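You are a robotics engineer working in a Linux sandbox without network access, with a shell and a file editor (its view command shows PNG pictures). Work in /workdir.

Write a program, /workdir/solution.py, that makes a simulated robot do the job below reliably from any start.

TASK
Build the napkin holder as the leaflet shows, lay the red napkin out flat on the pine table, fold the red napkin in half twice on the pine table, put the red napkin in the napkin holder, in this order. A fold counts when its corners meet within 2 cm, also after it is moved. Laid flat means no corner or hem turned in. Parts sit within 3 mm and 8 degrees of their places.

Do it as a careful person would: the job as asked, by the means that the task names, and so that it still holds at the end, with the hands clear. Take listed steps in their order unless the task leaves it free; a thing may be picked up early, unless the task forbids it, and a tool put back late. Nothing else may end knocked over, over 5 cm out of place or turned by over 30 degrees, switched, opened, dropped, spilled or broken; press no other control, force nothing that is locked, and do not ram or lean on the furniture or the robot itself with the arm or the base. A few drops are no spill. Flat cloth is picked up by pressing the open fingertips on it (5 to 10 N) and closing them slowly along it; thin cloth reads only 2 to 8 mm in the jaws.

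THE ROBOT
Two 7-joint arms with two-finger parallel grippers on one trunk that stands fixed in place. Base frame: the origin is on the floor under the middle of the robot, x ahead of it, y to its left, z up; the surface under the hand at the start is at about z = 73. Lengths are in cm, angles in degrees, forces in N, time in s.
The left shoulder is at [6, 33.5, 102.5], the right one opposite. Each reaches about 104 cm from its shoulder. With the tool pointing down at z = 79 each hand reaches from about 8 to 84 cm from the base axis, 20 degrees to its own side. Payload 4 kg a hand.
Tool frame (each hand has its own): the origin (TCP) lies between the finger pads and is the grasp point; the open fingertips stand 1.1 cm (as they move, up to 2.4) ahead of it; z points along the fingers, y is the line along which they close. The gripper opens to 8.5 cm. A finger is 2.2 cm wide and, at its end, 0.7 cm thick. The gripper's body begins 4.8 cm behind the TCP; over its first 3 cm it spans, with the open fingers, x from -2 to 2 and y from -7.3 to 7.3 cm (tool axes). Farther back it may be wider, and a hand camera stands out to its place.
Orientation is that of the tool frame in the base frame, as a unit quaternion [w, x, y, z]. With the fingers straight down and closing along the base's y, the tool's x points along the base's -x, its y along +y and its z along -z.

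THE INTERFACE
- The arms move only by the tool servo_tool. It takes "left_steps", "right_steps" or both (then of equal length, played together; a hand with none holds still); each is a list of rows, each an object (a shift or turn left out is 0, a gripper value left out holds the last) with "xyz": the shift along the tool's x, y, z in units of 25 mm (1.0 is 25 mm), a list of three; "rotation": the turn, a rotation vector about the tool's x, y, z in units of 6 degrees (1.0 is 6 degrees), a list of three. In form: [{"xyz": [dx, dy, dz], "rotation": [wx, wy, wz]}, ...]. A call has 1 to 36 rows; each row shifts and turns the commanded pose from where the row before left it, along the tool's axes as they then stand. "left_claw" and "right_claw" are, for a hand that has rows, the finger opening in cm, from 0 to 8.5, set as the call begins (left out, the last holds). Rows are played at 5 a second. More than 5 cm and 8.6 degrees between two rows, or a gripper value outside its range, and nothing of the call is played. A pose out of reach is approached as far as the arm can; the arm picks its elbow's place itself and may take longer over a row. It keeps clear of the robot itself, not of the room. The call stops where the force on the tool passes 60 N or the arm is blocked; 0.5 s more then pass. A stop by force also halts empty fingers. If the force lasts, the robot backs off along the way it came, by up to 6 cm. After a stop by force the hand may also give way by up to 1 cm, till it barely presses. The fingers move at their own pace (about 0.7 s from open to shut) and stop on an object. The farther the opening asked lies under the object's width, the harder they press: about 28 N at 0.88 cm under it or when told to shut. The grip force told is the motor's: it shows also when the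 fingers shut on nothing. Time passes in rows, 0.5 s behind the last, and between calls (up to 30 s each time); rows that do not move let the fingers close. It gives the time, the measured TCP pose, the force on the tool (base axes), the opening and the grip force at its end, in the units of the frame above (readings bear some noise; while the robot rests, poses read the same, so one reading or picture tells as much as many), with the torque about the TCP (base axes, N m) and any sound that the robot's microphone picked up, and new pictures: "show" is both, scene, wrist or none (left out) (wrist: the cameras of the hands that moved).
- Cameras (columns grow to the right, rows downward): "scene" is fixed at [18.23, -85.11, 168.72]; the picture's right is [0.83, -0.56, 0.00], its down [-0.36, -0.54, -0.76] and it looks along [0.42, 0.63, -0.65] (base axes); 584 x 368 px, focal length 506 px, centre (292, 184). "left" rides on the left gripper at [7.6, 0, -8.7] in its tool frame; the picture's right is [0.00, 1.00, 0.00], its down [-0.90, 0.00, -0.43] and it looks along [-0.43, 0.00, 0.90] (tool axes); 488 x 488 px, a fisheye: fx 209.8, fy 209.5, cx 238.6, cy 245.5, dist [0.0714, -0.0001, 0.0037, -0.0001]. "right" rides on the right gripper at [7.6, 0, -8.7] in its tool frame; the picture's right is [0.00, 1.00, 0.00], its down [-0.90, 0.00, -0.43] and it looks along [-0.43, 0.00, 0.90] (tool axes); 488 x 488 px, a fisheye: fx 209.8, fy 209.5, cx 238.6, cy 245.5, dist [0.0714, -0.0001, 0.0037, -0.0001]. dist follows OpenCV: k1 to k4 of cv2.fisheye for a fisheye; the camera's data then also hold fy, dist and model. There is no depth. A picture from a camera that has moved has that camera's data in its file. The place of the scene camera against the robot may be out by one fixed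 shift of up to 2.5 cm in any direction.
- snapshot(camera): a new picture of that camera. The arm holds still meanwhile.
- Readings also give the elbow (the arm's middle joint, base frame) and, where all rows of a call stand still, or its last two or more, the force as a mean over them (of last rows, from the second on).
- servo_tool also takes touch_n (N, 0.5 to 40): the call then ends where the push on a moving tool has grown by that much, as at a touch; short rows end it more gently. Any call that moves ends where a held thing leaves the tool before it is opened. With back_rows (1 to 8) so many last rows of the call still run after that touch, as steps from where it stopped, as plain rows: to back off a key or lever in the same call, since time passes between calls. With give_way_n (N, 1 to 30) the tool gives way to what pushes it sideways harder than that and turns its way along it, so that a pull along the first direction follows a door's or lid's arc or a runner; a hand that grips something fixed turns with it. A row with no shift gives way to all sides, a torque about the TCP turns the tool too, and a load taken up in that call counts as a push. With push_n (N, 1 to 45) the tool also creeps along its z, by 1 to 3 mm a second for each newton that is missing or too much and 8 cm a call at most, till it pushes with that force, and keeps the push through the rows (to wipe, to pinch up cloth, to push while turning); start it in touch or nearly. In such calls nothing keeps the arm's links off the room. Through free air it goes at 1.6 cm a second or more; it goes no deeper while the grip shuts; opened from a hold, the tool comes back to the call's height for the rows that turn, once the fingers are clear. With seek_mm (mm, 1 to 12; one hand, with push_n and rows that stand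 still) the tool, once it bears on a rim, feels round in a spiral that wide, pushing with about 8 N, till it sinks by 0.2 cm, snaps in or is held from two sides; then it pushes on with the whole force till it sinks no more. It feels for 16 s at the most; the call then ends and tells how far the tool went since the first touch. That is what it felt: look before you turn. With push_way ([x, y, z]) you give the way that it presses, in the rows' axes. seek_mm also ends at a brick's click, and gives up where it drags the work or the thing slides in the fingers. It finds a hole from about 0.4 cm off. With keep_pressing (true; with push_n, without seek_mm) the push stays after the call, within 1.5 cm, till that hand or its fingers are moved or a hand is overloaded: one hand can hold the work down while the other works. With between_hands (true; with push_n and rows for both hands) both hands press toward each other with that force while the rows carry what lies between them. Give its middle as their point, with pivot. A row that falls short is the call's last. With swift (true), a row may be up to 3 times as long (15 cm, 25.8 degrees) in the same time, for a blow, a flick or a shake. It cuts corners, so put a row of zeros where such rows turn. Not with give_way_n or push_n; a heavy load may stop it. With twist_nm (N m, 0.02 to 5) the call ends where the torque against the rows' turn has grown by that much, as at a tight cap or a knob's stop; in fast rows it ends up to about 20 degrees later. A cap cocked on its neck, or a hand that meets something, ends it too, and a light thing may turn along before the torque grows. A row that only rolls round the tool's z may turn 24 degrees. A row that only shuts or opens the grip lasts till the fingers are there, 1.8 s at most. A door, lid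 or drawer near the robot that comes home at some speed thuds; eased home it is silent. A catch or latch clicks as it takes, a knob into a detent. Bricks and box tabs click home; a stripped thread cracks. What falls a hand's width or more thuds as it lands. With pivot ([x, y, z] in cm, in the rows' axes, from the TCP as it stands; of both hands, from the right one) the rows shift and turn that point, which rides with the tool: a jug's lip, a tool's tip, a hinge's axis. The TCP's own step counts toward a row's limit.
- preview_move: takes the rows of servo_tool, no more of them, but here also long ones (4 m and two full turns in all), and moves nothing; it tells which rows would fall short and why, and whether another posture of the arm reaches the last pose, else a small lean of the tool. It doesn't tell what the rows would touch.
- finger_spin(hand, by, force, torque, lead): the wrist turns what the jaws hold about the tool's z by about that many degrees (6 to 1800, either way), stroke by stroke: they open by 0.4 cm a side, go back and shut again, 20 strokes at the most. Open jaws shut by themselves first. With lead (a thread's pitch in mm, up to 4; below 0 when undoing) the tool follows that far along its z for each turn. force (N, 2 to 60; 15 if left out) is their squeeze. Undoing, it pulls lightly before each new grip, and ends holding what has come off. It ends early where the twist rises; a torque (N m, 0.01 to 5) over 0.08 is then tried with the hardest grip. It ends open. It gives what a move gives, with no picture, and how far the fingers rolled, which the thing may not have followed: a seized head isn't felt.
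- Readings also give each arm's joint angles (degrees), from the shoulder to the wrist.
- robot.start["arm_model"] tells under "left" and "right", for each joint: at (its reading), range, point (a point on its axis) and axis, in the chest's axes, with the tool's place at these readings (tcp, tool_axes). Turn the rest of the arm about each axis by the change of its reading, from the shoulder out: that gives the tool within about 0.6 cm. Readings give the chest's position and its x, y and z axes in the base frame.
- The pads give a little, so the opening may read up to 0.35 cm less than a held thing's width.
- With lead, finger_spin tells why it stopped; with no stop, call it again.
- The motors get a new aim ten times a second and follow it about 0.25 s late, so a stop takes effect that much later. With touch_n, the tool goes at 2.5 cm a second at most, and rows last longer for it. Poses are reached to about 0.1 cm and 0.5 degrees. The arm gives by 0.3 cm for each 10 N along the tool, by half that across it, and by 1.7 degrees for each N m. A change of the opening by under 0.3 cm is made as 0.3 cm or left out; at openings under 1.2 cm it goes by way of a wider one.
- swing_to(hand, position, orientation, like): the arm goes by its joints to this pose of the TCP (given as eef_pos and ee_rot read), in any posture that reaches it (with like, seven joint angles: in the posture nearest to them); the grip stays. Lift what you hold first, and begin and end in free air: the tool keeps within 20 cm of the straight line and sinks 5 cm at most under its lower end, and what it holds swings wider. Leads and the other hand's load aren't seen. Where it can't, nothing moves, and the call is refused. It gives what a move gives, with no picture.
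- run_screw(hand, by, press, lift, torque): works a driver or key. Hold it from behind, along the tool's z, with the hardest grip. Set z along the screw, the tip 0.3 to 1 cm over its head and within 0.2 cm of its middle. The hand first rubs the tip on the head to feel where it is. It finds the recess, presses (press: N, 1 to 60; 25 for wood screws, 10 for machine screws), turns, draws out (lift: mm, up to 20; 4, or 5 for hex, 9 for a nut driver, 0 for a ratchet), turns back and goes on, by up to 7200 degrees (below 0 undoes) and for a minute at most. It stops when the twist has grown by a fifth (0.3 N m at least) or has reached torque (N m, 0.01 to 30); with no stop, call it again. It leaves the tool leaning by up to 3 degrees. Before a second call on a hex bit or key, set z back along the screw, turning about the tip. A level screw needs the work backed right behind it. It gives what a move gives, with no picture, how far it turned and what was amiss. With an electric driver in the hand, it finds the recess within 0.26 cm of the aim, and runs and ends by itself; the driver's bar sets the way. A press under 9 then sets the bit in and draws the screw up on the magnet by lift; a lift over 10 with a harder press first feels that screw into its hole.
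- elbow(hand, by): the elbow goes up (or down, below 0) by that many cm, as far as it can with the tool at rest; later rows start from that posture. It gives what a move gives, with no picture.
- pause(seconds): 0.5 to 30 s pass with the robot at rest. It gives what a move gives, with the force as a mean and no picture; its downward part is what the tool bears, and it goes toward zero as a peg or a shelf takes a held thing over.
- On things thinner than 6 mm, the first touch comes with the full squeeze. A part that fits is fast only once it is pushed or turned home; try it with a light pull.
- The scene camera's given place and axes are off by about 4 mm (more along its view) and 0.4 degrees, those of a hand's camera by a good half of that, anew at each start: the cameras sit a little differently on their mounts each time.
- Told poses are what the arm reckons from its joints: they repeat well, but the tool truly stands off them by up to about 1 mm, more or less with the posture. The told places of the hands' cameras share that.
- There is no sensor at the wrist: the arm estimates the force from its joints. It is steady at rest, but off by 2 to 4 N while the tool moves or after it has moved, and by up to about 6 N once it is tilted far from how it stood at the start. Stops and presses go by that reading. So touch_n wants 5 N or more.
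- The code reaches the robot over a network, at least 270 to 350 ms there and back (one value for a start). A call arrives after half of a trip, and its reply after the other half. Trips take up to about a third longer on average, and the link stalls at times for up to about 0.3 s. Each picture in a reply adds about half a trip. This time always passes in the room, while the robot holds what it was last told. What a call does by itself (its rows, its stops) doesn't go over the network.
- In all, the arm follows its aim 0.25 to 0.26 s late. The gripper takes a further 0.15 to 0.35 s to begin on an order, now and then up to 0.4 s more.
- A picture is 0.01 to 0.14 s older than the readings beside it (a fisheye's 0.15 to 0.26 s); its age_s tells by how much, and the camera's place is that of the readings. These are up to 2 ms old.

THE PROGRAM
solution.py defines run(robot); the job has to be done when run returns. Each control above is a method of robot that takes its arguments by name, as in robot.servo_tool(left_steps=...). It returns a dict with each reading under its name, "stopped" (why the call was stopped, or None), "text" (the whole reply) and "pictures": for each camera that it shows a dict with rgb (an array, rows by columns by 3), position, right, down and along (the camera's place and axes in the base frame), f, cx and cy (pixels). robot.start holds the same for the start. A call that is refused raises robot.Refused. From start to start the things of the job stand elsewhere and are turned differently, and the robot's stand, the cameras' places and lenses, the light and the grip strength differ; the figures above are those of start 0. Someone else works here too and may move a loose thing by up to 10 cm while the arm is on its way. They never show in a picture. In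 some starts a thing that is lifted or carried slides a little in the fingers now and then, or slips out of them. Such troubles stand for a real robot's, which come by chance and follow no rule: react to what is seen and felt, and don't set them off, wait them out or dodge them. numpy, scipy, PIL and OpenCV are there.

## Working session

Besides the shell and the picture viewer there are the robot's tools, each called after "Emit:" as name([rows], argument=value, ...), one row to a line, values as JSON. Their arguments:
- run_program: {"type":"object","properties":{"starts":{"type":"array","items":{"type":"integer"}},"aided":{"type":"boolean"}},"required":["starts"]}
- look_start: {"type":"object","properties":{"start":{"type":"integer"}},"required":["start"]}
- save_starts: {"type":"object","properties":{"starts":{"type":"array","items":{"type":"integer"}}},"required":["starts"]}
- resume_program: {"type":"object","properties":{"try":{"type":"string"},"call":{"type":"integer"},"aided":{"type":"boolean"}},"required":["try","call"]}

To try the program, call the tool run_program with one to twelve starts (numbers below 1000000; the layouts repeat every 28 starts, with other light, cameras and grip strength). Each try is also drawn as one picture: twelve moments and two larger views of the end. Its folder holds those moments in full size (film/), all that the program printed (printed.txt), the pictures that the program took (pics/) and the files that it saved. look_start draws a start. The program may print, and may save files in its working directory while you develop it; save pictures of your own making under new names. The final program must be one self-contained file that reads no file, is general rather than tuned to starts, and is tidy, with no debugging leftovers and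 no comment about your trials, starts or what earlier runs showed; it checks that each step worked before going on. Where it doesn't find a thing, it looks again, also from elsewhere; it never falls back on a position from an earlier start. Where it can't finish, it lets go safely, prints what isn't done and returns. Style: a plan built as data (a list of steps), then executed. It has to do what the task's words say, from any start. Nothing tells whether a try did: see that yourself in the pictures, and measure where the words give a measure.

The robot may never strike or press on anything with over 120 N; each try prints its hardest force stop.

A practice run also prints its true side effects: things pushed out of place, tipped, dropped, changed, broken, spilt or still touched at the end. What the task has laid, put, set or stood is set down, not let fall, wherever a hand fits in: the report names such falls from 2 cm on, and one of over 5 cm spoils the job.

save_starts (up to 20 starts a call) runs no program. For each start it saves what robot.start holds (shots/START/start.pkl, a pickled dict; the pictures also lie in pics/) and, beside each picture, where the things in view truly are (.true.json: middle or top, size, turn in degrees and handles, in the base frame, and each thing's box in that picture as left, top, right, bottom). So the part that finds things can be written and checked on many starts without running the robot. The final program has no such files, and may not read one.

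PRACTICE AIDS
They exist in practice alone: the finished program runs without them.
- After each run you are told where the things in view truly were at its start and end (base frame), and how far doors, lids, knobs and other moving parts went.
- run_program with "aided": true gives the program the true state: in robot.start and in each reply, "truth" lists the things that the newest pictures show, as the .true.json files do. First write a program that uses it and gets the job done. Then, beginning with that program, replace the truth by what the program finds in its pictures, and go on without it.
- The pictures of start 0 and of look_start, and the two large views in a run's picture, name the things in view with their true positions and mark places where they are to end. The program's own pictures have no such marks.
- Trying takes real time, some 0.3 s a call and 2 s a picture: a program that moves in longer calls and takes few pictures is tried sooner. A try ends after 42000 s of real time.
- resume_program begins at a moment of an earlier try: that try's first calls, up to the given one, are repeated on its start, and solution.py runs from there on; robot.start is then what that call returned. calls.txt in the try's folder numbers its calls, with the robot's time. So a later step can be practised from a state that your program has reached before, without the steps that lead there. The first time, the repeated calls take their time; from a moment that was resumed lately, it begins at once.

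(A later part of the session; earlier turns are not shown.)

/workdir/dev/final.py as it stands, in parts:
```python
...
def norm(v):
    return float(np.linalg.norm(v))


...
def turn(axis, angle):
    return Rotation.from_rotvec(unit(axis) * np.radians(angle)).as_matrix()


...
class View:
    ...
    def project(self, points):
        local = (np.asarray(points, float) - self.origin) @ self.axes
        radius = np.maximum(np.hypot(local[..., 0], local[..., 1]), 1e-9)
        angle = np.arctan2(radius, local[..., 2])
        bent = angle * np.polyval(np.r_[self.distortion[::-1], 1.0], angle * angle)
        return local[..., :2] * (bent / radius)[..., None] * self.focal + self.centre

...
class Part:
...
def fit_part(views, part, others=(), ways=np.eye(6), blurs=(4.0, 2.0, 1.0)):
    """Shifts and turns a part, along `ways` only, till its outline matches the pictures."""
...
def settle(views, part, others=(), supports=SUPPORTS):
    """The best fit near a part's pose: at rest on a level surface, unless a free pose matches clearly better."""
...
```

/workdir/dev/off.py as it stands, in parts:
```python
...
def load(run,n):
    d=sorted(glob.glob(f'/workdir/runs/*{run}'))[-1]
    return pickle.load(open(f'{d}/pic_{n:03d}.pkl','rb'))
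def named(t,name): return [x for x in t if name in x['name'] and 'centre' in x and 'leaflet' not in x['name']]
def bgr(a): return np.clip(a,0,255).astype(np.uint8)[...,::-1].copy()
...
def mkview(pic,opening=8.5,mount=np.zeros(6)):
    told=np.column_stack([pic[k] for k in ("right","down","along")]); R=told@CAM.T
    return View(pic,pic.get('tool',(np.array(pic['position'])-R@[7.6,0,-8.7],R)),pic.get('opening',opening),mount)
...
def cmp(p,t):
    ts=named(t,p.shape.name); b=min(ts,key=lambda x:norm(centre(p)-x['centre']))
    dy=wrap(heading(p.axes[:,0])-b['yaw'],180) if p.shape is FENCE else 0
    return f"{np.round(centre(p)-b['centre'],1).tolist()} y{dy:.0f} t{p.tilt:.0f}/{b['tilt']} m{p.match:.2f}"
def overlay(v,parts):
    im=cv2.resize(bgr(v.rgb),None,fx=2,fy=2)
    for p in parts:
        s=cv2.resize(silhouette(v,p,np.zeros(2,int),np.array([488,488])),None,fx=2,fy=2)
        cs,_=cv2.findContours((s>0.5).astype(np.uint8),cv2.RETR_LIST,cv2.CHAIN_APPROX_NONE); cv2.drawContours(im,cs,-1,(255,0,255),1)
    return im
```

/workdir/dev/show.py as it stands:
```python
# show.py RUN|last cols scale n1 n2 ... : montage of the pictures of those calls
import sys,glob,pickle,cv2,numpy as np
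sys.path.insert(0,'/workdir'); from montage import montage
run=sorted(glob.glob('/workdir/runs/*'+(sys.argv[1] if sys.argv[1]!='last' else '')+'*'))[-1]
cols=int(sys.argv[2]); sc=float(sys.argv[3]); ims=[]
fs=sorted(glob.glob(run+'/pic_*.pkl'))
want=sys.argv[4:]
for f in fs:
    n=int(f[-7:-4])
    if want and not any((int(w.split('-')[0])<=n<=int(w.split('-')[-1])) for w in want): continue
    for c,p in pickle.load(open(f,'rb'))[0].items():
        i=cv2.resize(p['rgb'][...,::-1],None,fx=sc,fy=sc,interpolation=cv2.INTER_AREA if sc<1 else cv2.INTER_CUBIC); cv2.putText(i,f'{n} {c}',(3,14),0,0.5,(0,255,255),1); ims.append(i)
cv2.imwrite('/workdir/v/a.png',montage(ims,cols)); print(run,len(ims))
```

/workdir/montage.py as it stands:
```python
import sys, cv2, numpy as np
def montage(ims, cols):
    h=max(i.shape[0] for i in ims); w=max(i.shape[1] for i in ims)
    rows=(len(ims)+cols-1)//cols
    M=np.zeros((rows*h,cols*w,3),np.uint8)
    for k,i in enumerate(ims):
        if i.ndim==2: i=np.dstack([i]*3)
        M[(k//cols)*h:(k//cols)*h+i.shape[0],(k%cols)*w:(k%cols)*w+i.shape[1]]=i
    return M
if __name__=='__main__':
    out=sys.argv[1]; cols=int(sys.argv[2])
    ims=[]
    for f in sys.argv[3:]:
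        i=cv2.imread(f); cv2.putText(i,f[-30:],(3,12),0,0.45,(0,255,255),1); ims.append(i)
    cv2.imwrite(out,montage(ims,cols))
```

```bash
cd /workdir && cat src/g_build.py
```

```text
# ---------------------------------------------------------------- building the holder

LEAFLET_FOOT = 16.3
TABLE_FRONT = -40.5
CARRY_FOOT = 83.0
PLAIN_MATCH = 0.62
LOOSE_TILT = 4


def sheet(frame, xs, ys, height):
    """Points, a centimetre apart, on a surface given in a holder's axes."""
    x, y = (values.ravel() for values in np.meshgrid(np.arange(xs[0], xs[1] + 1), np.arange(ys[0], ys[1] + 1)))
    return np.c_[x, y, height(x) + 0 * x] @ turn(UP, frame.yaw).T + at(frame.middle, 0)


class Builder:
    """Finds the base and the loose parts with the right hand's camera and sets the parts in their sockets."""
    hand = "right"

    def __init__(self, rig):
        self.rig = rig
        self.holder = self.frame = self.lost_at = None
        self.loose, self.filled, self.mistaken, self.last_grips = [], [], [], {}

    def goal(self, socket, holder=None):
        shape, holder = FENCE if socket in SLOTS else TREE, holder or self.holder
        yaw = holder.yaw + (90 if socket == "back" else 0)
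        return Part(shape, holder.socket(socket) - SOCKET_DEPTH * UP, turn(UP, yaw))

    def seated(self, holder=None):
        return [self.goal(socket, holder) for socket in self.filled]

    def others(self, part=None):
        return [other for other in self.loose if other is not part] + self.seated()

    def on_holder(self, part, margin=0.0):
        return np.abs(self.holder.local(part.middle)).max() < HOLDER_HALF + margin

    def supports(self, part):
        """The levels on which a part may rest where it is."""
        if any(norm((part.foot - self.holder.socket(name))[:2]) < 1.2 for name in (*SLOTS, *HOLES)):
            return HOLDER_TOP - SOCKET_DEPTH, HOLDER_TOP
        return SUPPORTS[2:] if self.on_holder(part, 0.5) else SUPPORTS[:2]

    # ---- looking

    def refit(self, views, holder, held=(), **options):
        """The base's refined place and how well it fits, leaving out what parts hide of it."""
        parts = [*self.loose, *self.seated(holder), *held]
        return fit_holder([hide(view, parts) if parts else view for view in views], holder, self.filled, **options)

    def find_holder(self, hand=hand):
        """Finds the base; the first time with each hand, opposite views of it also correct that camera's mount."""
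        calibrate, side = not self.rig.mounts[hand].any(), 1 if hand == "left" else -1
        for spot in ((63, 12 * side - 4), (63, -8 * side - 4), (50, 26 * side - 4), (75, -10), (45, -5)):
            first = self.rig.look_down(hand, at(spot, 107))
            holder, share = self.refit([first], search_holder(first, spot, 26, self.filled))
            if share < 0.35:
                continue
            out = bearing(hand, holder.middle)
            stands = ((0, 5, 90), (-2, -4, -90)) if calibrate else ((-10, 4, 0),)
            views = [self.rig.look_down(hand, holder.point(x, y * side, 100), out + yaw * side) for x, y, yaw in stands]
            holder, share = self.refit([first, *views], holder, calibrate=calibrate)
            dbg('find holder', round(share, 2), np.round(first.mount, 2), np.round(holder.middle, 2))
            if share > 0.45:
                self.rig.mounts[hand] = first.mount
                self.holder, self.frame = holder, self.frame or holder
                return
        raise Trouble("the holder's base isn't to be seen")

    def aim(self, socket, grip, spin):
        """Looks past the held part at its socket. Refines the base's place and gives the grip as seen, or None."""
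        goal = self.goal(socket).spun(spin)
        p, R = grip.tool(goal)
        way = [(self.rig.place(self.hand) + 1.2 * UP, R)]
        way += [(p - 3.2 * toward(split_attitude(R)[0]) + 2 * UP, R)] if goal.shape is TREE else []
        self.rig.follow({self.hand: way}, step=1.2)
        view = self.rig.view(self.hand)
        held = grip.part(goal.shape, *view.tool)
        holder, share = self.refit([view], self.holder, [held], judged=[socket] if goal.shape is TREE else EDGE_NAMES)
        dbg('holder', np.round(np.r_[holder.middle - self.holder.middle, holder.yaw - self.holder.yaw], 2), round(share, 2))
        if share < 0.45:
            return None
        if goal.shape is TREE:
            seen = fit_part([view], held, (), [np.r_[held.axes[:, 0], 0, 0, 0]], (4.0, 2.0, 1.0))
            held = seen if seen.match > 0.3 and norm(seen.foot - held.foot) < 0.7 else held
        self.holder = holder
        return Grip.of(held, *view.tool, grip.width)

    def table_only(self, view):
        pixels = np.stack(np.indices(view.clear.shape)[::-1], -1)
        spots = self.frame.local(view.on_level(pixels, TABLE_Z))
        view.clear[(spots[..., 0] > LEAFLET_FOOT) & (np.abs(spots[..., 1] + 9) < 24) | (spots[..., 0] < TABLE_FRONT)] = 0
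        return view

    def survey(self, shape):
        """Looks for all loose parts, from other and other places till one of this shape is plainly among them."""
        grid = Grid(self.frame.point(-10, -18), 40, 0.4)
        spots = self.frame.local(grid.points(0))
        allowed = (spots[..., 0] > TABLE_FRONT) & (spots[..., 0] < LEAFLET_FOOT + 1)
        rounds = [((6, -20), (-4, -34), (-16, -16)), ((-12, -6), (4, 4), (-18, 10)),
                  ((-26, -22), (-26, -42), (-8, -50)), ((8, -34), (8, -48), (-6, -26))]
        if self.lost_at is not None:
            rounds.insert(0, self.frame.local(self.lost_at) + ((2, -8), (-12, -4), (-3, 8)))
        self.lost_at, best = None, (0.0, [])
        for places in rounds:
            views = [self.rig.look_down(self.hand, self.frame.point(*place, 102), claw=WIDE) for place in places]
            self.loose = []
            holder, share = self.refit(views, search_holder(views[0], self.holder.middle, 12, self.filled))
            self.holder = holder if share > 0.5 else self.holder
            views = [self.table_only(view) for view in views]
            for kind, sockets in ((TREE, HOLES), (FENCE, SLOTS)):
                wanted = len(set(sockets) - set(self.filled))
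                parts = find_parts(views, kind, grid, allowed, self.others()) if wanted else []
                self.loose += [part for part in parts
                               if all(norm(part.middle - spot) > 2 for spot in self.mistaken)][:wanted]
            dbg('survey', *[cmp(part, SPY.truth) for part in self.loose] if SPY.truth else [round(part.match, 2) for part in self.loose])
            match = max((part.match for part in self.loose if part.shape is shape), default=0.0)
            best = max(best, (match, self.loose), key=lambda found: found[0])
            if match > PLAIN_MATCH:
                break
        self.loose = best[1]
        if not self.loose:
            raise Trouble(f"no loose {shape.name} is to be seen")

    def two_views(self, p, R):
        """Pictures from beside and from behind a tool pose, where the hand then stays."""
        behind = p - 8 * R[:, 2] - 2 * R[:, 0]
        behind[2] = max(behind[2], 85.5)
        beside = min((behind + 9 * side * R[:, 1] for side in (-1, 1)), key=lambda q: stretch(self.hand, q, R))
        views = []
        for spot in (at(beside, behind[2]), behind):
            self.rig.travel(self.hand, spot, R, height=86.0, claw=WIDE)
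            views.append(self.table_only(self.rig.view(self.hand)))
        return views

    def stands_in(self, views, socket):
        """Whether the pictures show a part upright in the socket."""
        goal = self.goal(socket)
        others = [other for other in self.others() if norm(other.foot - goal.foot) > 1]
        level = fit_part(views, goal, others, LEVEL_WAYS, (2.0, 1.0))
        free = fit_part(views, level, others, blurs=(2.0, 1.0))
        dbg('stands', socket, np.round(level.foot - goal.foot, 2), round(level.match, 2), round(free.tilt), round(free.match, 2))
        tipped = free.tilt > 9 and free.match > level.match + goal.shape.doubt
        return norm(level.foot - goal.foot) < 0.7 and level.match > (0.3 if goal.shape is FENCE else 0.6) and not tipped

    # ---- choosing how to hold a part

    def obstacles(self, part=None):
        """Points on the other parts, the base, the board under it and the leaflet behind it."""
        return np.concatenate([other.points(other.shape.corners) for other in self.others(part)] + [
            sheet(self.holder, (-13, 13), (-13, 13), lambda x: HOLDER_TOP),
            sheet(self.frame, (-15, 15), (-31, 14), lambda x: SUPPORTS[1]),
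            sheet(self.frame, (17, 35), (-31, 13), lambda x: TABLE_Z + 1.37 * (x - LEAFLET_FOOT))])

    def best_pick(self, part, grip, opening, obstacles, spins=(0,), most_tilt=0, hand=hand):
        """The easiest of the ways to have the hand on a part with this grip, or None if none is in reach."""
        obstacles = obstacles[np.linalg.norm(obstacles - part.middle, axis=1) < 25]
        picks = []
        for spin in spins:
            for tilt in sorted(range(-most_tilt, most_tilt + 1), key=abs):
                pick = Pick(part, grip, opening, spin, tilt)
                p, R = pick.tool(part)
                if reachable(hand, p + 2 * UP, R):
                    room = min(gripper_gaps((obstacles - p - lift * UP) @ R, gripper_boxes(opening)).min(initial=9)
                               for lift in (0, 1.5, 3))
                    roll = abs(wrap(split_attitude(R)[0] - bearing(hand, p)))
                    pick.cost = abs(tilt) / 2 + roll / 90 + 30 * max(0.15 - room, 0) - min(room, 1.5)
                    picks.append(pick)
                    break
        return cheapest(picks)

    def plan_fit(self, parts, socket):
        """How to take one of these upright parts, and how the hand then stands at the socket."""
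        goal, plans = self.goal(socket), []
        spins, may_tilt = ((0, 180), 1) if goal.shape is FENCE else (range(0, 360, 15), 0)
        for lean in (0, 10, 20, 30, 40):
            grip = upright_grip(goal.shape, lean)
            end = self.best_pick(goal, grip, grip.width + 1.2, self.obstacles(), spins, 12 * may_tilt)
            for part, more in itertools.product(parts if end else (), (2.4, 1.4)):
                pick = self.best_pick(part, grip, grip.width + more, self.obstacles(part), spins, 24 * may_tilt)
                if pick:
                    plans.append((pick.cost + 2 * end.cost + (lean / 20) ** 2 / 2 - more / 2, pick, end))
        if not plans:
            raise Trouble(f"no {goal.shape.name} can be brought to the {socket} socket")
        return min(plans, key=lambda plan: plan[0])[1:]

    # ---- handling

    def take(self, pick):
        """Looks closely, grips the part and lifts it. Gives the grip, or None if the part isn't in the hand."""
        rig, hand, expected = self.rig, self.hand, pick.part
        views = self.two_views(*pick.tool(expected))
        part = like(settle(views, expected, self.others(expected), self.supports(expected)), expected)
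        dbg('close', cmp(part, SPY.truth) if SPY.truth else part.match)
        self.loose.remove(expected)
        if part.match < 0.55:
            self.mistaken.append(expected.middle)
            self.loose = []
            return None
        if norm(part.middle - expected.middle) > 1.5 or norm(rotation_vector(part.axes @ expected.axes.T)) > 20:
            self.loose.append(part)
            return None
        p, R = pick.tool(part)
        rig.move(hand, drawn_in(hand, p + 3.6 * UP, R), R, claw=pick.opening, step=1.5)
        rig.follow({hand: [(p + 2 * UP, R), (p, R)]}, step=0.6, touch_n=8)
        if norm(rig.place(hand) - p) < 0.4:
            rig.stay([hand], 5, claw=0)
        if pick.grip.holds(rig.opening(hand)):
            here, now = rig.pose(hand)
            grip = Grip(pick.grip.point + (here - p) @ now * (1, 0, 1) @ pick.grip.axes.T, pick.grip.axes,
                        rig.opening(hand))
            rig.follow({hand: [(here + 2 * UP, now), (drawn_in(hand, here + 6 * UP, now), now)]}, step=2)
            if grip.holds(rig.opening(hand)):
                return grip
        self.lose(hand, pick.opening)
        return None

    def lose(self, hand, opening):
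        """Opens a hand that has lost its part, and has the parts looked for from there."""
        self.loose, self.lost_at = [], self.rig.place(hand)
        self.let_go(hand, opening)

    def let_go(self, hand, opening):
        self.rig.stay([hand], 4, claw=min(opening, WIDE))
        p, R = self.rig.pose(hand)
        clear = p - 2.5 * R[:, 2] + UP
        self.rig.follow({hand: [(drawn_in(hand, clear, R), R), (drawn_in(hand, clear + 4 * UP, R), R)]}, step=2)

    def bring_down(self, hand, grip, p, R, high=True):
        """Carries the held part to a pose till it bears on something; tells whether it is still held."""
        if high:
            self.rig.travel(hand, p + 4.5 * UP, R, height=p[2] + CARRY_FOOT - HOLDER_TOP)
        else:
            self.rig.travel(hand, p + 1.5 * UP, R, height=p[2] + 1.5)
        if grip.holds(self.rig.opening(hand)):
            self.rig.follow({hand: [(p + 0.9 * UP, R), (p + 0.45 * UP, R), (p + 0.1 * UP, R)]}, step=0.6, touch_n=8)
        return grip.holds(self.rig.opening(hand))

    def level(self, grip, socket, spin, high):
        """Undoes any slide in the fingers: on the base beside its socket, a fence is pressed flat, a tree gripped anew."""
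        rig, hand, goal = self.rig, self.hand, self.goal(socket)
        inward = unit(self.holder.point(0, 0, goal.foot[2]) - goal.foot) * (6.0 if goal.shape is FENCE else 3.6)
        p, R = grip.tool(goal.spun(spin).moved(inward + SOCKET_DEPTH * UP))
        if not self.bring_down(hand, grip, p, R, high):
            return None
        if goal.shape is TREE:
            rig.stay([hand], 3, claw=grip.width + 1.2)
            rig.move(hand, p, R, step=0.4)
            rig.stay([hand], 4, claw=0)
            return grip if grip.holds(rig.opening(hand)) else None
        rig.stay([hand], 4, push_n=12, push_way=downward(R))
        rise = rig.place(hand)[2] - p[2]
        dbg('level rise', round(rise, 2))
        if not grip.holds(rig.opening(hand)):
            return None
        return Grip(grip.point + UP * np.clip(rise, -0.6, 1.2), grip.axes, grip.width)

    def insert(self, grip, socket, end):
        """Sets the held part into its socket and lets go; tells whether it went all the way down."""
        rig, hand, high = self.rig, self.hand, True
        for offset in (0.0, 0.0, -0.3, 0.3):
            width, grip = grip.width, self.level(grip, socket, end.spin, high)
            if grip is None:
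                self.lose(hand, width + 1.2)
                return False
            seen = self.aim(socket, grip, end.spin)
            if high := seen is None:
                self.find_holder()
                continue
            goal = self.goal(socket).spun(end.spin)
            goal = goal.moved(offset * goal.axes[:, 0])
            way = min((edge_first(goal, seen, side, min(abs(end.tilt), LOOSE_TILT)) for side in (-1, 1)),
                      key=lambda way: stretch(hand, *way[0]))
            # Where the arm is too short to right the part, the part draws the base nearer.
            drawn = drawn_in(hand, *way[-1]) - way[-1][0]
            way = [(drawn_in(hand, p, R), R) for p, R in way]
            rig.follow({hand: [(way[0][0] + 0.7 * UP, way[0][1]), way[0]]}, step=1.5)
            stopped = rig.follow({hand: way[1:]}, step=0.4, swivel=4, touch_n=15)
            if not stopped:
                self.holder = Holder(self.holder.middle + drawn[:2], self.holder.yaw)
                rig.stay([hand], 3, push_n=8, push_way=downward(way[-1][1]))
            dbg('inserted', 'drawn', round(norm(drawn), 1), np.round(rig.place(hand) - way[-1][0], 2), stopped)
            home = not stopped and abs(rig.place(hand)[2] - way[-1][0][2]) < 0.25
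            if home or not grip.holds(rig.opening(hand)):
                (self.let_go if home else self.lose)(hand, width + 1.2)
                return home
            rig.shift(hand, 1.5 * UP, step=0.5)
        self.set_down(hand, grip, end.part.shape)
        return False

    def set_down(self, hand, grip, shape, poses=None):
        """Puts the held part on the base's free middle, upright unless other poses are given."""
        spots = [self.holder.point(x, y) for x, y in ((0, 0), (-4, 4), (-4, -4), (-8, 0))]
        poses = poses or [Part(shape, spot, np.eye(3)) for spot in spots]
        spins = range(0, 360, 15) if poses[0].tilt < 45 else (0,)
        pick = cheapest(self.best_pick(pose, grip, grip.width + 1.5, self.obstacles(), spins, hand=hand) for pose in poses)
        if pick is None:
            raise Trouble(f"there is no place in reach to set the {shape.name} down")
        p, R = pick.tool(pick.part)
        if self.bring_down(hand, grip, p, R):
            self.rig.stay([hand], 4, push_n=8, push_way=downward(R))
            self.loose.append(replace(pick.part.spun(pick.spin), match=1.0))
            self.let_go(hand, grip.width + 2.5)
        else:
            self.lose(hand, grip.width + 2.5)

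    def draw_nearer(self, part):
        """Sets the shut fingertips on a lying part that can't be gripped where it is, and draws it toward the arm."""
        rig, hand, out = self.rig, self.hand, bearing(self.hand, part.middle)
        spot = part.points((0, 0, 1.8)) if part.shape is FENCE else part.points((0, 0, 2.2)) + 2.2 * toward(out)
        poses = [(touching(spot, R, 0.0, spot[2]), R) for R in (attitude(out, lean, out) for lean in range(0, 50, 5))]
        poses = [(p, R) for p, R in poses if reachable(hand, p + 2 * UP, R)]
        if not poses:
            raise Trouble(f"a lying {part.shape.name} is out of reach")
        p, R = poses[0]
        pressing = {"push_n": 5.0, "push_way": downward(R)} if part.shape is FENCE else {}
        rig.travel(hand, p + 4 * UP, R, claw=0.0)
        rig.move(hand, p, R, step=0.4, touch_n=6)
        rig.shift(hand, -7 * toward(out), step=0.5, **pressing or {"touch_n": 8})
        self.lose(hand, 0.0)

    def stand_tree(self, part):
        """Takes a lying tree from its tip's side and stands it up, or first lays it so that this can be done."""
        def pick_of(tree, lean, facing=0):
            return self.best_pick(tree, lying_tree_grip(tree, lean, facing), 5.6, self.obstacles(part))

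        pick = cheapest(pick_of(part, lean) for lean in (0, -20, -35) if part.tilt + lean < 72)
        directly = pick is not None and pick.cost < 3
        if not directly:
            pick = cheapest(pick_of(part, lean, facing) for lean in (-15, 0, 15, 30) for facing in (0, 180))
        if pick is None:
            self.draw_nearer(part)
            return
        dbg('stand tree', directly, pick.cost)
        grip = self.take(pick)
        if grip is not None:
            laid = [resting(TREE, 104, yaw, self.holder.point(-5, 0), HOLDER_TOP) for yaw in range(0, 360, 15)]
            laid = [like(tree, part.moved(0, UP * heading(tree.axes[:, 2]) - UP * heading(part.axes[:, 2])))
                    for tree in laid if (again := pick_of(tree, -35)) and again.cost < 1]
            self.set_down(self.hand, grip, TREE, None if directly else laid)

    def stand_fence(self, part):
        """Lifts a lying fence by its edges and hands it to the other hand, which stands it up."""
        rig, giver, taker = self.rig, self.hand, OTHER[self.hand]
        picks = []
        for end, facing, lean, opening in itertools.product((1, -1), (1, -1), (0, 10, -10, 20, -20), (6.0, 5.2)):
            pick = self.best_pick(part, lying_fence_grip(part, end, facing, lean), opening, self.obstacles(part))
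            if pick and self.meeting(pick.grip):
                pick.cost += abs(lean) / 10 + self.meeting(pick.grip)[0] - opening / 2
                picks.append(pick)
        if not picks:
            self.draw_nearer(part)
            return
        grip = self.take(cheapest(picks))
        if grip is None:
            return
        _, fence, second = self.meeting(grip) or self.meeting(cheapest(picks).grip)
        p, R = second.tool(fence)
        rig.travel(giver, *grip.tool(fence), height=90)
        fence = grip.part(FENCE, *rig.pose(giver))
        p, R = second.tool(fence)
        rig.travel(taker, p - 8 * R[:, 2], R, height=96, claw=3.0)
        stopped = rig.move(taker, p, R, step=0.6, touch_n=8)
        if not stopped and grip.holds(rig.opening(giver)):
            rig.stay([taker], 5, claw=0)
        if second.holds(rig.opening(taker)):
            rig.stay([giver], 4, claw=6.5)
            here, now = rig.pose(giver)
            rig.follow({giver: [(here - 8 * now[:, 2], now), PARK[giver]]})
            self.set_down(taker, second, FENCE)
            rig.park(taker)
            return
        self.let_go(taker, 3.0)
        rig.park(taker)
        self.set_down(giver, grip, FENCE, [resting(FENCE, tilt, yaw, self.holder.middle, HOLDER_TOP)
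                                           for tilt in (97 * np.sign(-grip.axes[1, 2]),) for yaw in range(0, 360, 15)])

    def meeting(self, grip):
        """The cost and the fence's pose at which the hands can best meet on it, and the second hand's grip."""
        first = upright_grip(FENCE, 30, along=-1.6)
        spin = turn(UP, 0 if grip.point[0] > 0 else 180)
        second = Grip(spin @ first.point, spin @ first.axes, first.width)
        meetings = []
        for yaw, roll in itertools.product(range(0, 360, 20), (-75, -60, -45, 45, 60, 75)):
            fence = Part(FENCE, self.holder.point(-6, 0, 88) * (1, 0.5, 1), turn(UP, yaw) @ turn((1, 0, 0), roll))
            tools = {self.hand: grip.tool(fence), OTHER[self.hand]: second.tool(fence)}
            apart = wrist_of(*tools["left"])[1] - wrist_of(*tools["right"])[1]
            if apart > 20 and all(reachable(hand, p, R, 68) and R[2, 2] < -0.2 and R[2, 0] > -0.4
                                  for hand, (p, R) in tools.items()):
                rolls = [abs(wrap(split_attitude(R)[0] - bearing(hand, p))) for hand, (p, R) in tools.items()]
                meetings.append((max(rolls) / 60 - apart / 20, fence, second))
        return min(meetings, key=lambda meeting: meeting[0], default=None)

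    def fill(self, socket):
        """Sets a part in the socket, looking for the parts anew whenever something goes amiss."""
        shape = self.goal(socket).shape
        for _ in range(12):
            if socket in self.filled:
                break
            self.rig.unwind(self.hand, 50)
            if not any(part.shape is shape for part in self.loose):
                self.survey(shape)
            parts = [part for part in self.loose if part.shape is shape]
            parts = [part for part in parts if part.match > PLAIN_MATCH] or parts
            nearest = sorted(filter(self.on_holder, parts), key=lambda part: norm(part.middle - self.goal(socket).middle))
            parts = nearest[:1] or parts
            upright = [part for part in parts if part.tilt < 45]
            if not upright:
                (self.stand_fence if shape is FENCE else self.stand_tree)(parts[0])
                continue
            pick, end = self.plan_fit(upright, socket)
            dbg(socket, 'lean', round(norm(split_attitude(pick.grip.axes)[1])), round(pick.opening, 1), pick.spin, pick.tilt, end.spin, end.tilt)
            grip = self.take(pick)
            if grip is None:
                continue
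            if self.insert(grip, socket, end):
                self.last_grips[socket] = grip, end.spin
                self.inspect(socket)
        return socket in self.filled

    def inspect(self, socket, again=True):
        """Looks closely at a socket and notes whether its part stands in it."""
        grip, spin = self.last_grips[socket]
        views = self.two_views(*grip.tool(self.goal(socket).spun(spin)))
        self.filled = [other for other in self.filled if other != socket]
        holder, share = self.refit(views, self.holder, [self.goal(socket)])
        dbg('inspect', round(share, 2))
        if share < 0.3 and again:
            self.find_holder()
            return self.inspect(socket, again=False)
        self.holder = holder
        if self.stands_in(views, socket):
            self.filled, self.mistaken = self.filled + [socket], []
        else:
            self.loose, self.lost_at = [], self.holder.socket(socket)

    def begin(self):
        """Finds the bare base with either hand's camera."""
        for hand in HANDS:
            self.rig.park(OTHER[hand])
            self.find_holder(hand)
        return True

    def is_complete(self):
        """Looks whether all parts still stand in their sockets."""
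        self.rig.park(OTHER[self.hand])
        self.find_holder()
        views = [self.rig.look_down(self.hand, self.holder.point(-6, y, 96), claw=WIDE) for y in (5, -5)]
        for socket in [socket for socket in self.filled if not self.stands_in(views, socket)]:
            self.inspect(socket)
        self.rig.park(self.hand)
        return len(self.filled) == len(SLOTS) + len(HOLES)


def cheapest(picks):
    return min(filter(None, picks), key=lambda pick: pick.cost, default=None)
```

```bash
cd /workdir && cat dev/off.py dev/t_parts.py | head -120; cat dev/lg.sh; W=220 bash dev/lg.sh 069_start1086 100 135
```

```text
# offline helpers
exec(open('/workdir/dev/dv.py').read())
import sys; sys.path.insert(0,'/workdir')
from montage import montage
def load(run,n):
    d=sorted(glob.glob(f'/workdir/runs/*{run}'))[-1]
    return pickle.load(open(f'{d}/pic_{n:03d}.pkl','rb'))
def named(t,name): return [x for x in t if name in x['name'] and 'centre' in x and 'leaflet' not in x['name']]
def bgr(a): return np.clip(a,0,255).astype(np.uint8)[...,::-1].copy()
STARTS=[2,5,6,7,8,13,16,20,22,25,26,27]

CAM=np.array([[0,1,0],[-0.903,0,-0.43],[-0.43,0,0.903]]).T
def mkview(pic,opening=8.5,mount=np.zeros(6)):
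    told=np.column_stack([pic[k] for k in ("right","down","along")]); R=told@CAM.T
    return View(pic,pic.get('tool',(np.array(pic['position'])-R@[7.6,0,-8.7],R)),pic.get('opening',opening),mount)
def centre(p): return p.points([0,0,2.1 if p.shape is FENCE else 3.2])
def cmp(p,t):
    ts=named(t,p.shape.name); b=min(ts,key=lambda x:norm(centre(p)-x['centre']))
    dy=wrap(heading(p.axes[:,0])-b['yaw'],180) if p.shape is FENCE else 0
    return f"{np.round(centre(p)-b['centre'],1).tolist()} y{dy:.0f} t{p.tilt:.0f}/{b['tilt']} m{p.match:.2f}"
def overlay(v,parts):
    im=cv2.resize(bgr(v.rgb),None,fx=2,fy=2)
    for p in parts:
        s=cv2.resize(silhouette(v,p,np.zeros(2,int),np.array([488,488])),None,fx=2,fy=2)
        cs,_=cv2.findContours((s>0.5).astype(np.uint8),cv2.RETR_LIST,cv2.CHAIN_APPROX_NONE); cv2.drawContours(im,cs,-1,(255,0,255),1)
    return im
exec(open('/workdir/dev/off.py').read())
M=pickle.load(open('/workdir/dev/mounts.pkl','rb'))
ims=[]
for r,s,ns in [('017',s,(2,4,10)) for s in (7,8,22,27)]+[('015',s,(1,2,3)) for s in (2,5,6,13,16,20,25,26)]:
    if len(sys.argv)>1 and str(s) not in sys.argv[1:]: continue
    t0=time.time()
    vs=[mkview(load(f'{r}_start{s}',n)[0]['right'],8.5,M[s]) for n in ns]; t=load(f'{r}_start{s}',ns[0])[1]
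    h,_=fit_holder(vs[:1],search_holder(vs[0],(67,-6),18))
    for v in vs:
        l=h.local(v.on_level(np.stack(np.indices((488,488))[::-1],-1),73)); v.clear[(l[...,0]>16.3)&(abs(l[...,1]+9)<24)|(l[...,0]<-40.5)]=0
    g=Grid(h.point(-8,-18),32,0.35); loc=h.local(g.points(0)); ok=(loc[...,0]<17)
    tr=find_parts(vs,TREE,g,ok); t1=time.time()
    fe=find_parts(vs,FENCE,g,ok,tr)
    print(s,round(t1-t0,1),round(time.time()-t1,1)); print('  ',*[cmp(p,t) for p in tr],sep=' | '); print('  ',*[cmp(p,t) for p in fe],sep=' | ')
    ims.append(cv2.resize(bgr(np.dstack([vs[1].white*255,np.maximum(vs[1].white,vs[1].green)*255,vs[1].white*255])),None,fx=0.75,fy=0.75)[:270])
cv2.imwrite('v/a.png',montage(ims,4))
#!/bin/bash
# lg.sh RUN [from] [to]: compact log
d=$(ls -d /workdir/runs/*$1 | tail -1)
sed -e 's/ j \[[^]]*\]//g' -e "s/'//g" -e 's/ real [0-9]*//' -e 's/_steps//g' -e 's/servo //' -e 's/push_way: \[[^]]*\],\? \?//' $d/log.txt | grep -v snapshot | awk -v a=${2:-0} -v b=${3:-9999} '{ if ($1+0>0) n=$1; if (n>=a && n<=b) print }' | cut -c1-${W:-190}
100 {right: 2} t 233.7  | r [71.82, -6.52, 80.34] w 0.6 g 21.3 F [-0.3, 0.2, -0.6] T [-0.12, 0.02, 0.1]
   >> holder [0.04 0.04 0.11] 0.96
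102 {right: 5} t 236.1  | r [72.16, -1.25, 81.25] w 0.6 g 22.0 F [-1.1, -0.2, 1.0] T [-0.28, -0.13, -0.26]
103 {right: 12, touch_n: 15} t 239.3  | r [72.29, -0.49, 79.41] w 0.6 g 21.6 F [-0.9, -0.2, 1.1] T [0.07, -0.13, -0.16]
104 {push_n: 8, right: 3} t 240.7  | r [72.32, -0.44, 79.36] w 0.6 g 21.8 F [-4.6, -2.8, 7.4] T [0.13, -0.19, -0.13]
   >> inserted drawn 0.0 [-0.    0.08  0.  ] None
105 {right: 4, right_claw: 1.8} t 243.8  | r [72.33, -0.44, 79.24] w 1.8 g 0.0 F [0.2, -0.6, 0.6] T [0.08, 0.03, -0.05]
106 {right: 5} t 245.7  | r [71.86, -0.47, 86.18] w 1.8 g 0.1 F [-2.0, 0.0, 0.3] T [-0.12, -0.32, 0.06]
107 {right: 3, right_claw: 8.5} t 247.6  | r [68.29, -9.17, 86.49] w 8.52 g 0.1 F [0.3, 0.5, 1.5] T [-0.04, 0.15, -0.06]
109 {right: 3, right_claw: 8.5} t 249.6  | r [68.95, -0.14, 86.53] w 8.52 g 0.0 F [-1.6, 1.4, -0.4] T [-0.44, -0.08, -0.34]
   >> inspect 0.93
   >> stands left [0.03 0.24 0.  ] 0.72 4 0.77
   >> STEP set a fence in the right slot
111 {right: 10, right_claw: 8.5} t 253.4  | r [72.15, -36.33, 85.41] w 8.52 g 0.0 F [-0.1, 1.1, 0.9] T [-0.21, 0.1, -0.08]
113 {right: 3, right_claw: 8.5} t 255.4  | r [72.18, -27.79, 85.48] w 8.52 g 0.0 F [-1.7, -1.1, -0.6] T [-0.13, -0.23, 0.0]
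   >> close [0.1, 0.2, 0.0] y-0 t0/0 m0.69
   >> right lean 10 3.1 0 0 0 0
115 {right: 4, right_claw: 8.5} t 258.4  | r [75.78, -39.18, 85.7] w 8.52 g 0.0 F [-1.9, 0.3, 2.1] T [-0.22, -0.14, -0.03]
117 {right: 3, right_claw: 8.5} t 260.6  | r [75.91, -30.23, 85.69] w 8.52 g 0.2 F [0.3, 1.0, 1.7] T [-0.46, 0.34, -0.1]
   >> close [0.6, 1.6, -1.5] y-1 t97/0 m0.65
119 {right: 2, right_claw: 8.5} t 262.9  | r [71.98, -36.64, 85.56] w 8.52 g 0.1 F [-0.8, -0.6, 1.3] T [-0.08, 0.11, -0.07]
121 {right: 3, right_claw: 8.5} t 264.9  | r [72.19, -27.57, 85.4] w 8.52 g 0.1 F [-0.3, -0.2, 1.1] T [-0.14, 0.0, -0.07]
   >> close [0.1, 0.2, 0.0] y0 t0/0 m0.68
   >> right lean 10 3.1 0 0 0 0
123 {right: 4, right_claw: 8.5} t 267.7  | r [75.81, -39.19, 85.74] w 8.52 g 0.1 F [-1.5, -0.4, 0.8] T [0.06, -0.18, -0.16]
125 {right: 3, right_claw: 8.5} t 269.7  | r [75.94, -30.54, 85.72] w 8.52 g 0.0 F [-1.7, -0.4, 0.9] T [0.05, -0.15, -0.08]
   >> close [0.6, 1.6, -1.5] y-2 t97/0 m0.65
127 {right: 2, right_claw: 8.5} t 272.8  | r [71.77, -36.23, 85.44] w 8.52 g 0.1 F [-1.0, -0.7, 0.6] T [-0.07, 0.03, -0.06]
129 {right: 3, right_claw: 8.5} t 275.5  | r [72.21, -27.62, 85.53] w 8.52 g 0.1 F [0.6, 1.2, 1.7] T [-0.37, 0.16, -0.19]
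   >> close [0.0, 0.2, 0.0] y0 t0/0 m0.68
   >> right lean 10 3.1 0 0 0 0
131 {right: 4, right_claw: 8.5} t 278.3  | r [75.72, -39.19, 85.62] w 8.52 g 0.0 F [-0.7, -0.3, 0.3] T [-0.12, -0.01, -0.1]
133 {right: 3, right_claw: 8.5} t 280.4  | r [75.94, -30.34, 85.8] w 8.52 g 0.0 F [-0.2, -0.1, -0.1] T [-0.11, 0.11, -0.21]
   >> close [0.6, 1.6, -1.5] y-2 t97/0 m0.65
135 {right: 2, right_claw: 8.5} t 283.6  | r [71.82, -36.37, 85.37] w 8.52 g 0.1 F [-0.2, -0.9, 2.3] T [0.02, 0.11, 0.02]
```

```bash
cd /workdir && python dev/show.py 069_start1086 2 1 116 118 120 122 && cat src/c_view.py
```

```text
/workdir/runs/069_start1086 4


# ---------------------------------------------------------------- pictures

def disc(radius):
    return cv2.getStructuringElement(cv2.MORPH_ELLIPSE, (2 * radius + 1,) * 2)


def told_pose(picture):
    left, _, right = np.linalg.svd(np.column_stack([picture[key] for key in ("right", "down", "along")]))
    return np.asarray(picture["position"], float), left @ right


class View:
    """A hand camera's picture. `mount` corrects the camera's told place (cm) and axes (degrees)."""

    def __init__(self, picture, tool, opening, mount):
        self.picture, self.tool, self.opening = picture, tool, opening
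        self.rgb = np.asarray(picture["rgb"], np.float32)
        self.focal = np.array([picture["f"], picture["fy"]])
        self.centre = np.array([picture["cx"], picture["cy"]])
        self.distortion = np.asarray(picture["dist"], float)
        self.set_mount(mount)

    @cached_property
    def shade(self):
        return np.log(self.rgb.mean(-1) + 20)

    @cached_property
    def clear(self):
        """1 where the picture shows the room, 0 where it shows the gripper or the lens's dark rim."""
        p, R = self.tool
        pixels = np.stack(np.indices(self.rgb.shape[:2])[::-1], -1)[::2, ::2]
        origin, rays = (self.origin - p) @ R, self.rays(pixels) @ R
        clear = np.linalg.norm(pixels - self.centre, axis=-1) < 1.15 * self.focal[0]
        for x in (1.4, 0.0, -1.1):
            crossings = origin + rays * ((x - origin[0]) / np.minimum(rays[..., :1], -1e-3))
            clear &= gripper_gaps(crossings, gripper_boxes(self.opening)) > 0.3
        return cv2.resize(clear.astype(np.float32), self.rgb.shape[1::-1])

    @cached_property
    def logs(self):
        return np.log(cv2.GaussianBlur(self.rgb, (0, 0), 0.7) + 8).transpose(2, 0, 1)

    @cached_property
    def redness(self):
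        """About 1 on the red cloth, about 0 on wood and on white."""
        red, green, blue = np.log(self.rgb + 8).transpose(2, 0, 1)
        return cv2.GaussianBlur(red - 2 * green + blue, (0, 0), 0.6)

    @cached_property
    def any_green(self):
        red, green, blue = self.logs
        tint = green - 0.75 * red - 0.25 * blue - 0.1 * np.maximum(green - 4.4, -0.7)
        return np.clip((tint - 0.04) / 0.14, 0, 1) * (self.clear > 0.5)

    @cached_property
    def green(self):
        """How green each pixel is, leaving out patches too large to be trees."""
        count, labels, boxes, middles = cv2.connectedComponentsWithStats(np.uint8(self.any_green > 0.3))
        scale = np.linalg.norm(self.on_level(middles, TABLE_Z + 3) - self.origin, axis=1) / self.focal[0]
        cloth = (boxes[:, cv2.CC_STAT_AREA] * scale ** 2 > 45) & (np.arange(count) > 0)
        return self.any_green * (1 - cv2.dilate(np.uint8(cloth[labels]), disc(4)))

    @cached_property
    def true_red(self):
        """The red channel's logarithm, with overexposed wood made as red as the rest of the wood."""
        red, green, blue = self.logs
        seen, yellow = self.clear > 0.5, np.clip((green - blue - 0.04) / 0.05, 0, 1)
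        tops = (np.clip((c - max(np.percentile(c[seen], 99.5), 5.4) + 0.055) / 0.03, 0, 1) for c in (red, green))
        full_red, full_green = (cv2.dilate(np.float32(top), disc(1)) * yellow for top in tops)
        wood = seen & (full_red == 0) & (red > 4.6) & (red - blue > 0.2)
        green = green + full_green * np.maximum(blue + np.median(np.r_[(green - blue)[wood], 0.28]) - green, 0)
        return red + full_red * np.maximum(green + np.median(np.r_[(red - green)[wood], 0.2]) - red, 0)

    @cached_property
    def white(self):
        """How far each pixel stands out, in blue against red, from the wood and the board round it."""
        red, blue, seen = self.true_red, self.logs[2], self.clear > 0.5
        tint = np.float32(blue - red + 0.15 * np.minimum(red, np.percentile(red[seen], 40)))
        usable = (cv2.dilate(self.any_green, disc(1)) < 0.6) & seen
        smooth = cv2.GaussianBlur(tint, (0, 0), 1.5)
        crest = cv2.dilate(np.where(usable, smooth, np.float32(-9)), disc(7))
        ground = np.where(usable, cv2.erode(crest, disc(7)), np.float32(9))
        ground = cv2.dilate(cv2.erode(ground, disc(30)), disc(30))
        return np.clip((tint - ground - 0.03) / np.clip(crest - ground - 0.05, 0.13, 0.18), 0, 1) * usable

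    def set_mount(self, mount):
        self.mount = mount
        origin, axes = told_pose(self.picture)
        self.origin, self.axes = origin + axes @ mount[:3], axes @ rotation(mount[3:])

    def project(self, points):
        local = (np.asarray(points, float) - self.origin) @ self.axes
        radius = np.maximum(np.hypot(local[..., 0], local[..., 1]), 1e-9)
        angle = np.arctan2(radius, local[..., 2])
        bent = angle * np.polyval(np.r_[self.distortion[::-1], 1.0], angle * angle)
        return local[..., :2] * (bent / radius)[..., None] * self.focal + self.centre

    def rays(self, pixels):
        flat = (np.asarray(pixels, float) - self.centre) / self.focal
        bent = np.maximum(np.hypot(flat[..., 0], flat[..., 1]), 1e-9)
        angle = bent
        for _ in range(8):
            angle = bent / np.polyval(np.r_[self.distortion[::-1], 1.0], angle * angle)
        local = np.concatenate([flat * (np.sin(angle) / bent)[..., None], np.cos(angle)[..., None]], -1)
        return local @ self.axes.T

    def on_level(self, pixels, z):
        rays = self.rays(pixels)
        return self.origin + rays * ((z - self.origin[2]) / np.minimum(rays[..., 2], -1e-3))[..., None]

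    def sample(self, image, points):
        """The image's values where these points are seen."""
        pixels = self.project(points).astype(np.float32)
        flat = pixels.reshape(-1, 2)
        padded = np.resize(flat, (-(-len(flat) // 1024), 1024, 2))
        values = cv2.remap(image, padded, None, cv2.INTER_LINEAR)
        return values.reshape(-1, *image.shape[2:])[:len(flat)].reshape(pixels.shape[:-1] + image.shape[2:])


class Grid:
    """Square cells on a level plane; rows run along x, columns along y."""

    def __init__(self, middle, half_size, cell):
        self.cell = cell
        self.corner = np.asarray(middle, float)[:2] - half_size
        self.shape = (int(2 * half_size / cell) + 1,) * 2

    def points(self, z):
        xy = self.xy(np.stack(np.indices(self.shape), -1))
        return np.concatenate([xy, np.full(self.shape + (1,), z)], -1)

    def xy(self, cells):
        return self.corner + np.asarray(cells, float) * self.cell

    def cells(self, xy):
        return (np.asarray(xy, float)[..., :2] - self.corner) / self.cell
```

```bash
cd /workdir && grep -n "find holder" runs/069_start1086/log.txt | head -3; cat > dev/t_1086.py <<'EOF'
exec(open('/workdir/dev/off.py').read())
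import re
L=[l for l in open('runs/069_start1086/log.txt') if 'find holder' in l]
M=np.array([float(x) for x in re.findall(r'\[([^\]]*)\]',L[1])[0].split()])
ims=[]
for ns in ((116,118),(120,122)):
    vs=[mkview(load('069_start1086',n)[0]['right'],8.5,M) for n in ns]; t=load('069_start1086',ns[0])[1]
    b=min(named(t,'fence'),key=lambda x:norm(np.array(x['centre'][:2])-(78.9,-30.6))); print(b['centre'],b['yaw'])
    up=Part(FENCE,np.array(b['centre'])-(0,0,2.1),turn(UP,b['yaw']))
    f=fit_part(vs,up,(),LEVEL_WAYS); s=settle(vs,up,(),SUPPORTS[:2])
    print(cmp(f,t),cmp(s,t))
    for v in vs:
        c=v.project(up.middle).astype(int)*2
        cr=np.s_[max(c[1]-130,0):c[1]+130,max(c[0]-130,0):c[0]+130]
        ims.append(cv2.resize(overlay(v,[f])[cr],(300,300))); ims.append(cv2.resize(overlay(v,[s])[cr],(300,300)))
        ims.append(cv2.resize(cv2.resize(bgr(np.dstack([v.white*255]*3)),None,fx=2,fy=2)[cr],(300,300)))
cv2.imwrite('v/a.png',montage(ims,3))
EOF
python dev/t_1086.py
```

```text
12:   >> find holder 0.88 [-0.05 -0.22  0.29 -0.27  0.33 -0.21] [ 72.27 -11.57]
20:   >> find holder 0.93 [-0.16  0.27 -0.02  0.02  0.18 -0.02] [ 71.99 -11.61]
[78.9, -30.6, 76.3] -1.0
[0.1, 0.4, 0.0] y2 t0/0 m0.65 [0.4, 1.6, -1.5] y-2 t97/0 m0.65
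[78.9, -30.6, 76.3] -1.0
[0.0, 0.2, 0.0] y-0 t0/0 m0.70 [0.0, 0.2, 0.0] y-0 t0/0 m0.70
```

View /workdir/v/a.png

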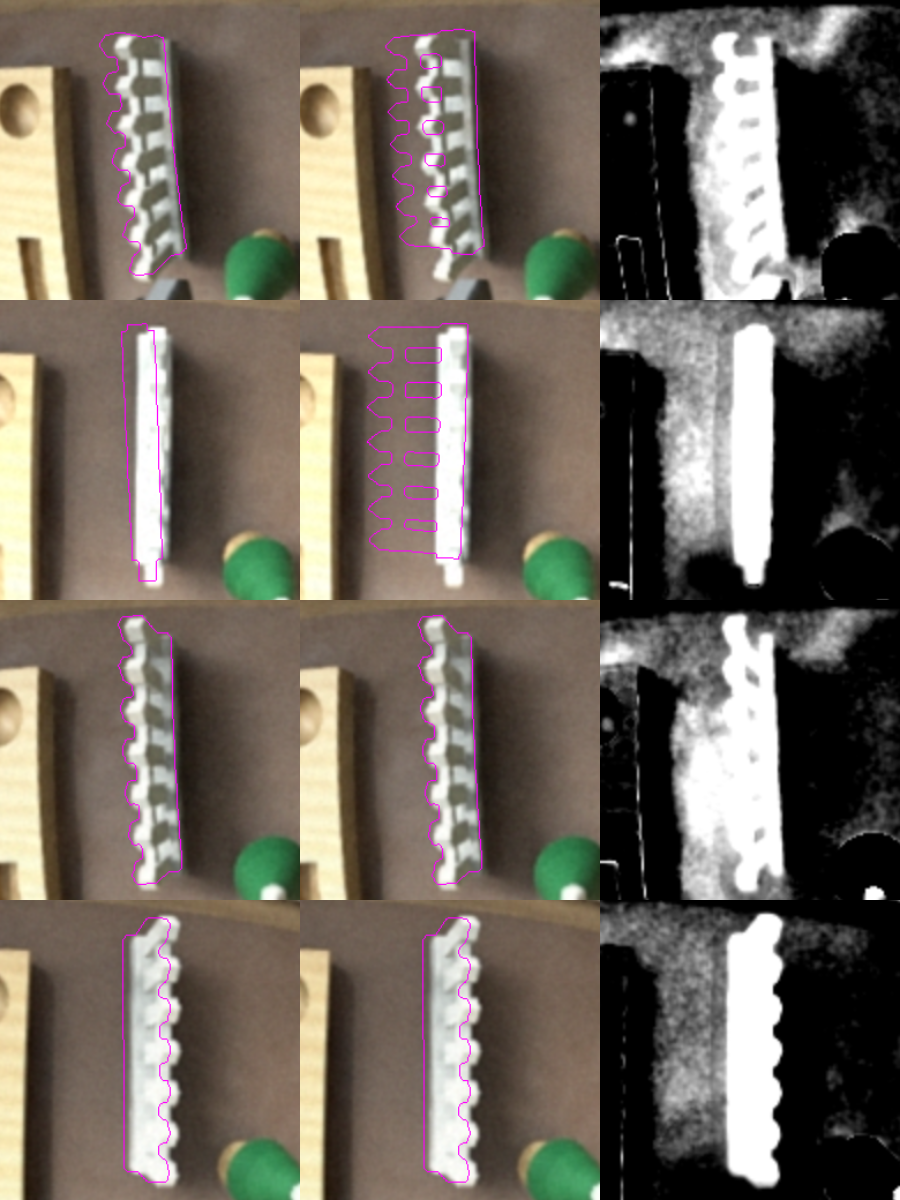

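```bash
cd /workdir && nproc && ls runs | sed 's/_.*//' | uniq -c | awk '{printf "%s:%s ",$2,$1}'; echo; grep -l ">> close" runs/*/log.txt | wc -l; du -sh runs; df -h . | tail -1; cat > dev/mk_close.py <<'EOF'
exec(open('/workdir/dev/off.py').read())
import re,os
out=[]
for f in sorted(glob.glob('runs/*/log.txt')):
    d=os.path.dirname(f); L=open(f).read().split('\n')
    M=None; n=0; seenm=0
    for l in L:
        m=re.match(r'(\d+) ',l)
        if m: n=int(m.group(1))
        if '>> find holder' in l:
            g=re.findall(r'\[([^\]]*)\]',l)
            if g and len(g[0].split())==6: M=np.array([float(x) for x in g[0].split()])
        if '>> close [' in l and M is not None:
            ns=sorted(int(x[-7:-4]) for x in glob.glob(d+'/pic_*.pkl') if x[-7:-4].isdigit())
            ns=[k for k in ns if k<=n+1][-2:]
            out.append((os.path.basename(d),ns,M,l.strip()))
pickle.dump(out,open('dev/close.pkl','wb')); print(len(out),len({o[0].split('_')[1] for o in out}))
EOF
python dev/mk_close.py
```

```text
2
004:1 005:1 006:1 007:3 008:1 009:1 010:1 011:1 012:1 013:1 014:1 015:12 016:1 017:4 018:2 019:1 020:3 021:10 022:1 023:1 024:4 025:4 026:6 027:8 028:6 029:1 030:1 031:6 032:6 033:4 034:6 035:6 036:1 037:6 038:6 039:6 040:6 041:10 042:12 043:1 044:1 045:1 046:12 047:1 048:12 049:4 050:4 051:12 052:1 053:1 054:1 055:1 056:1 057:1 058:1 059:1 060:1 061:1 062:1 063:1 064:1 065:12 066:1 067:1 068:1 069:12 
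76
13G	runs
/dev/vda        252G   15G   67G  18% /
638 57
```

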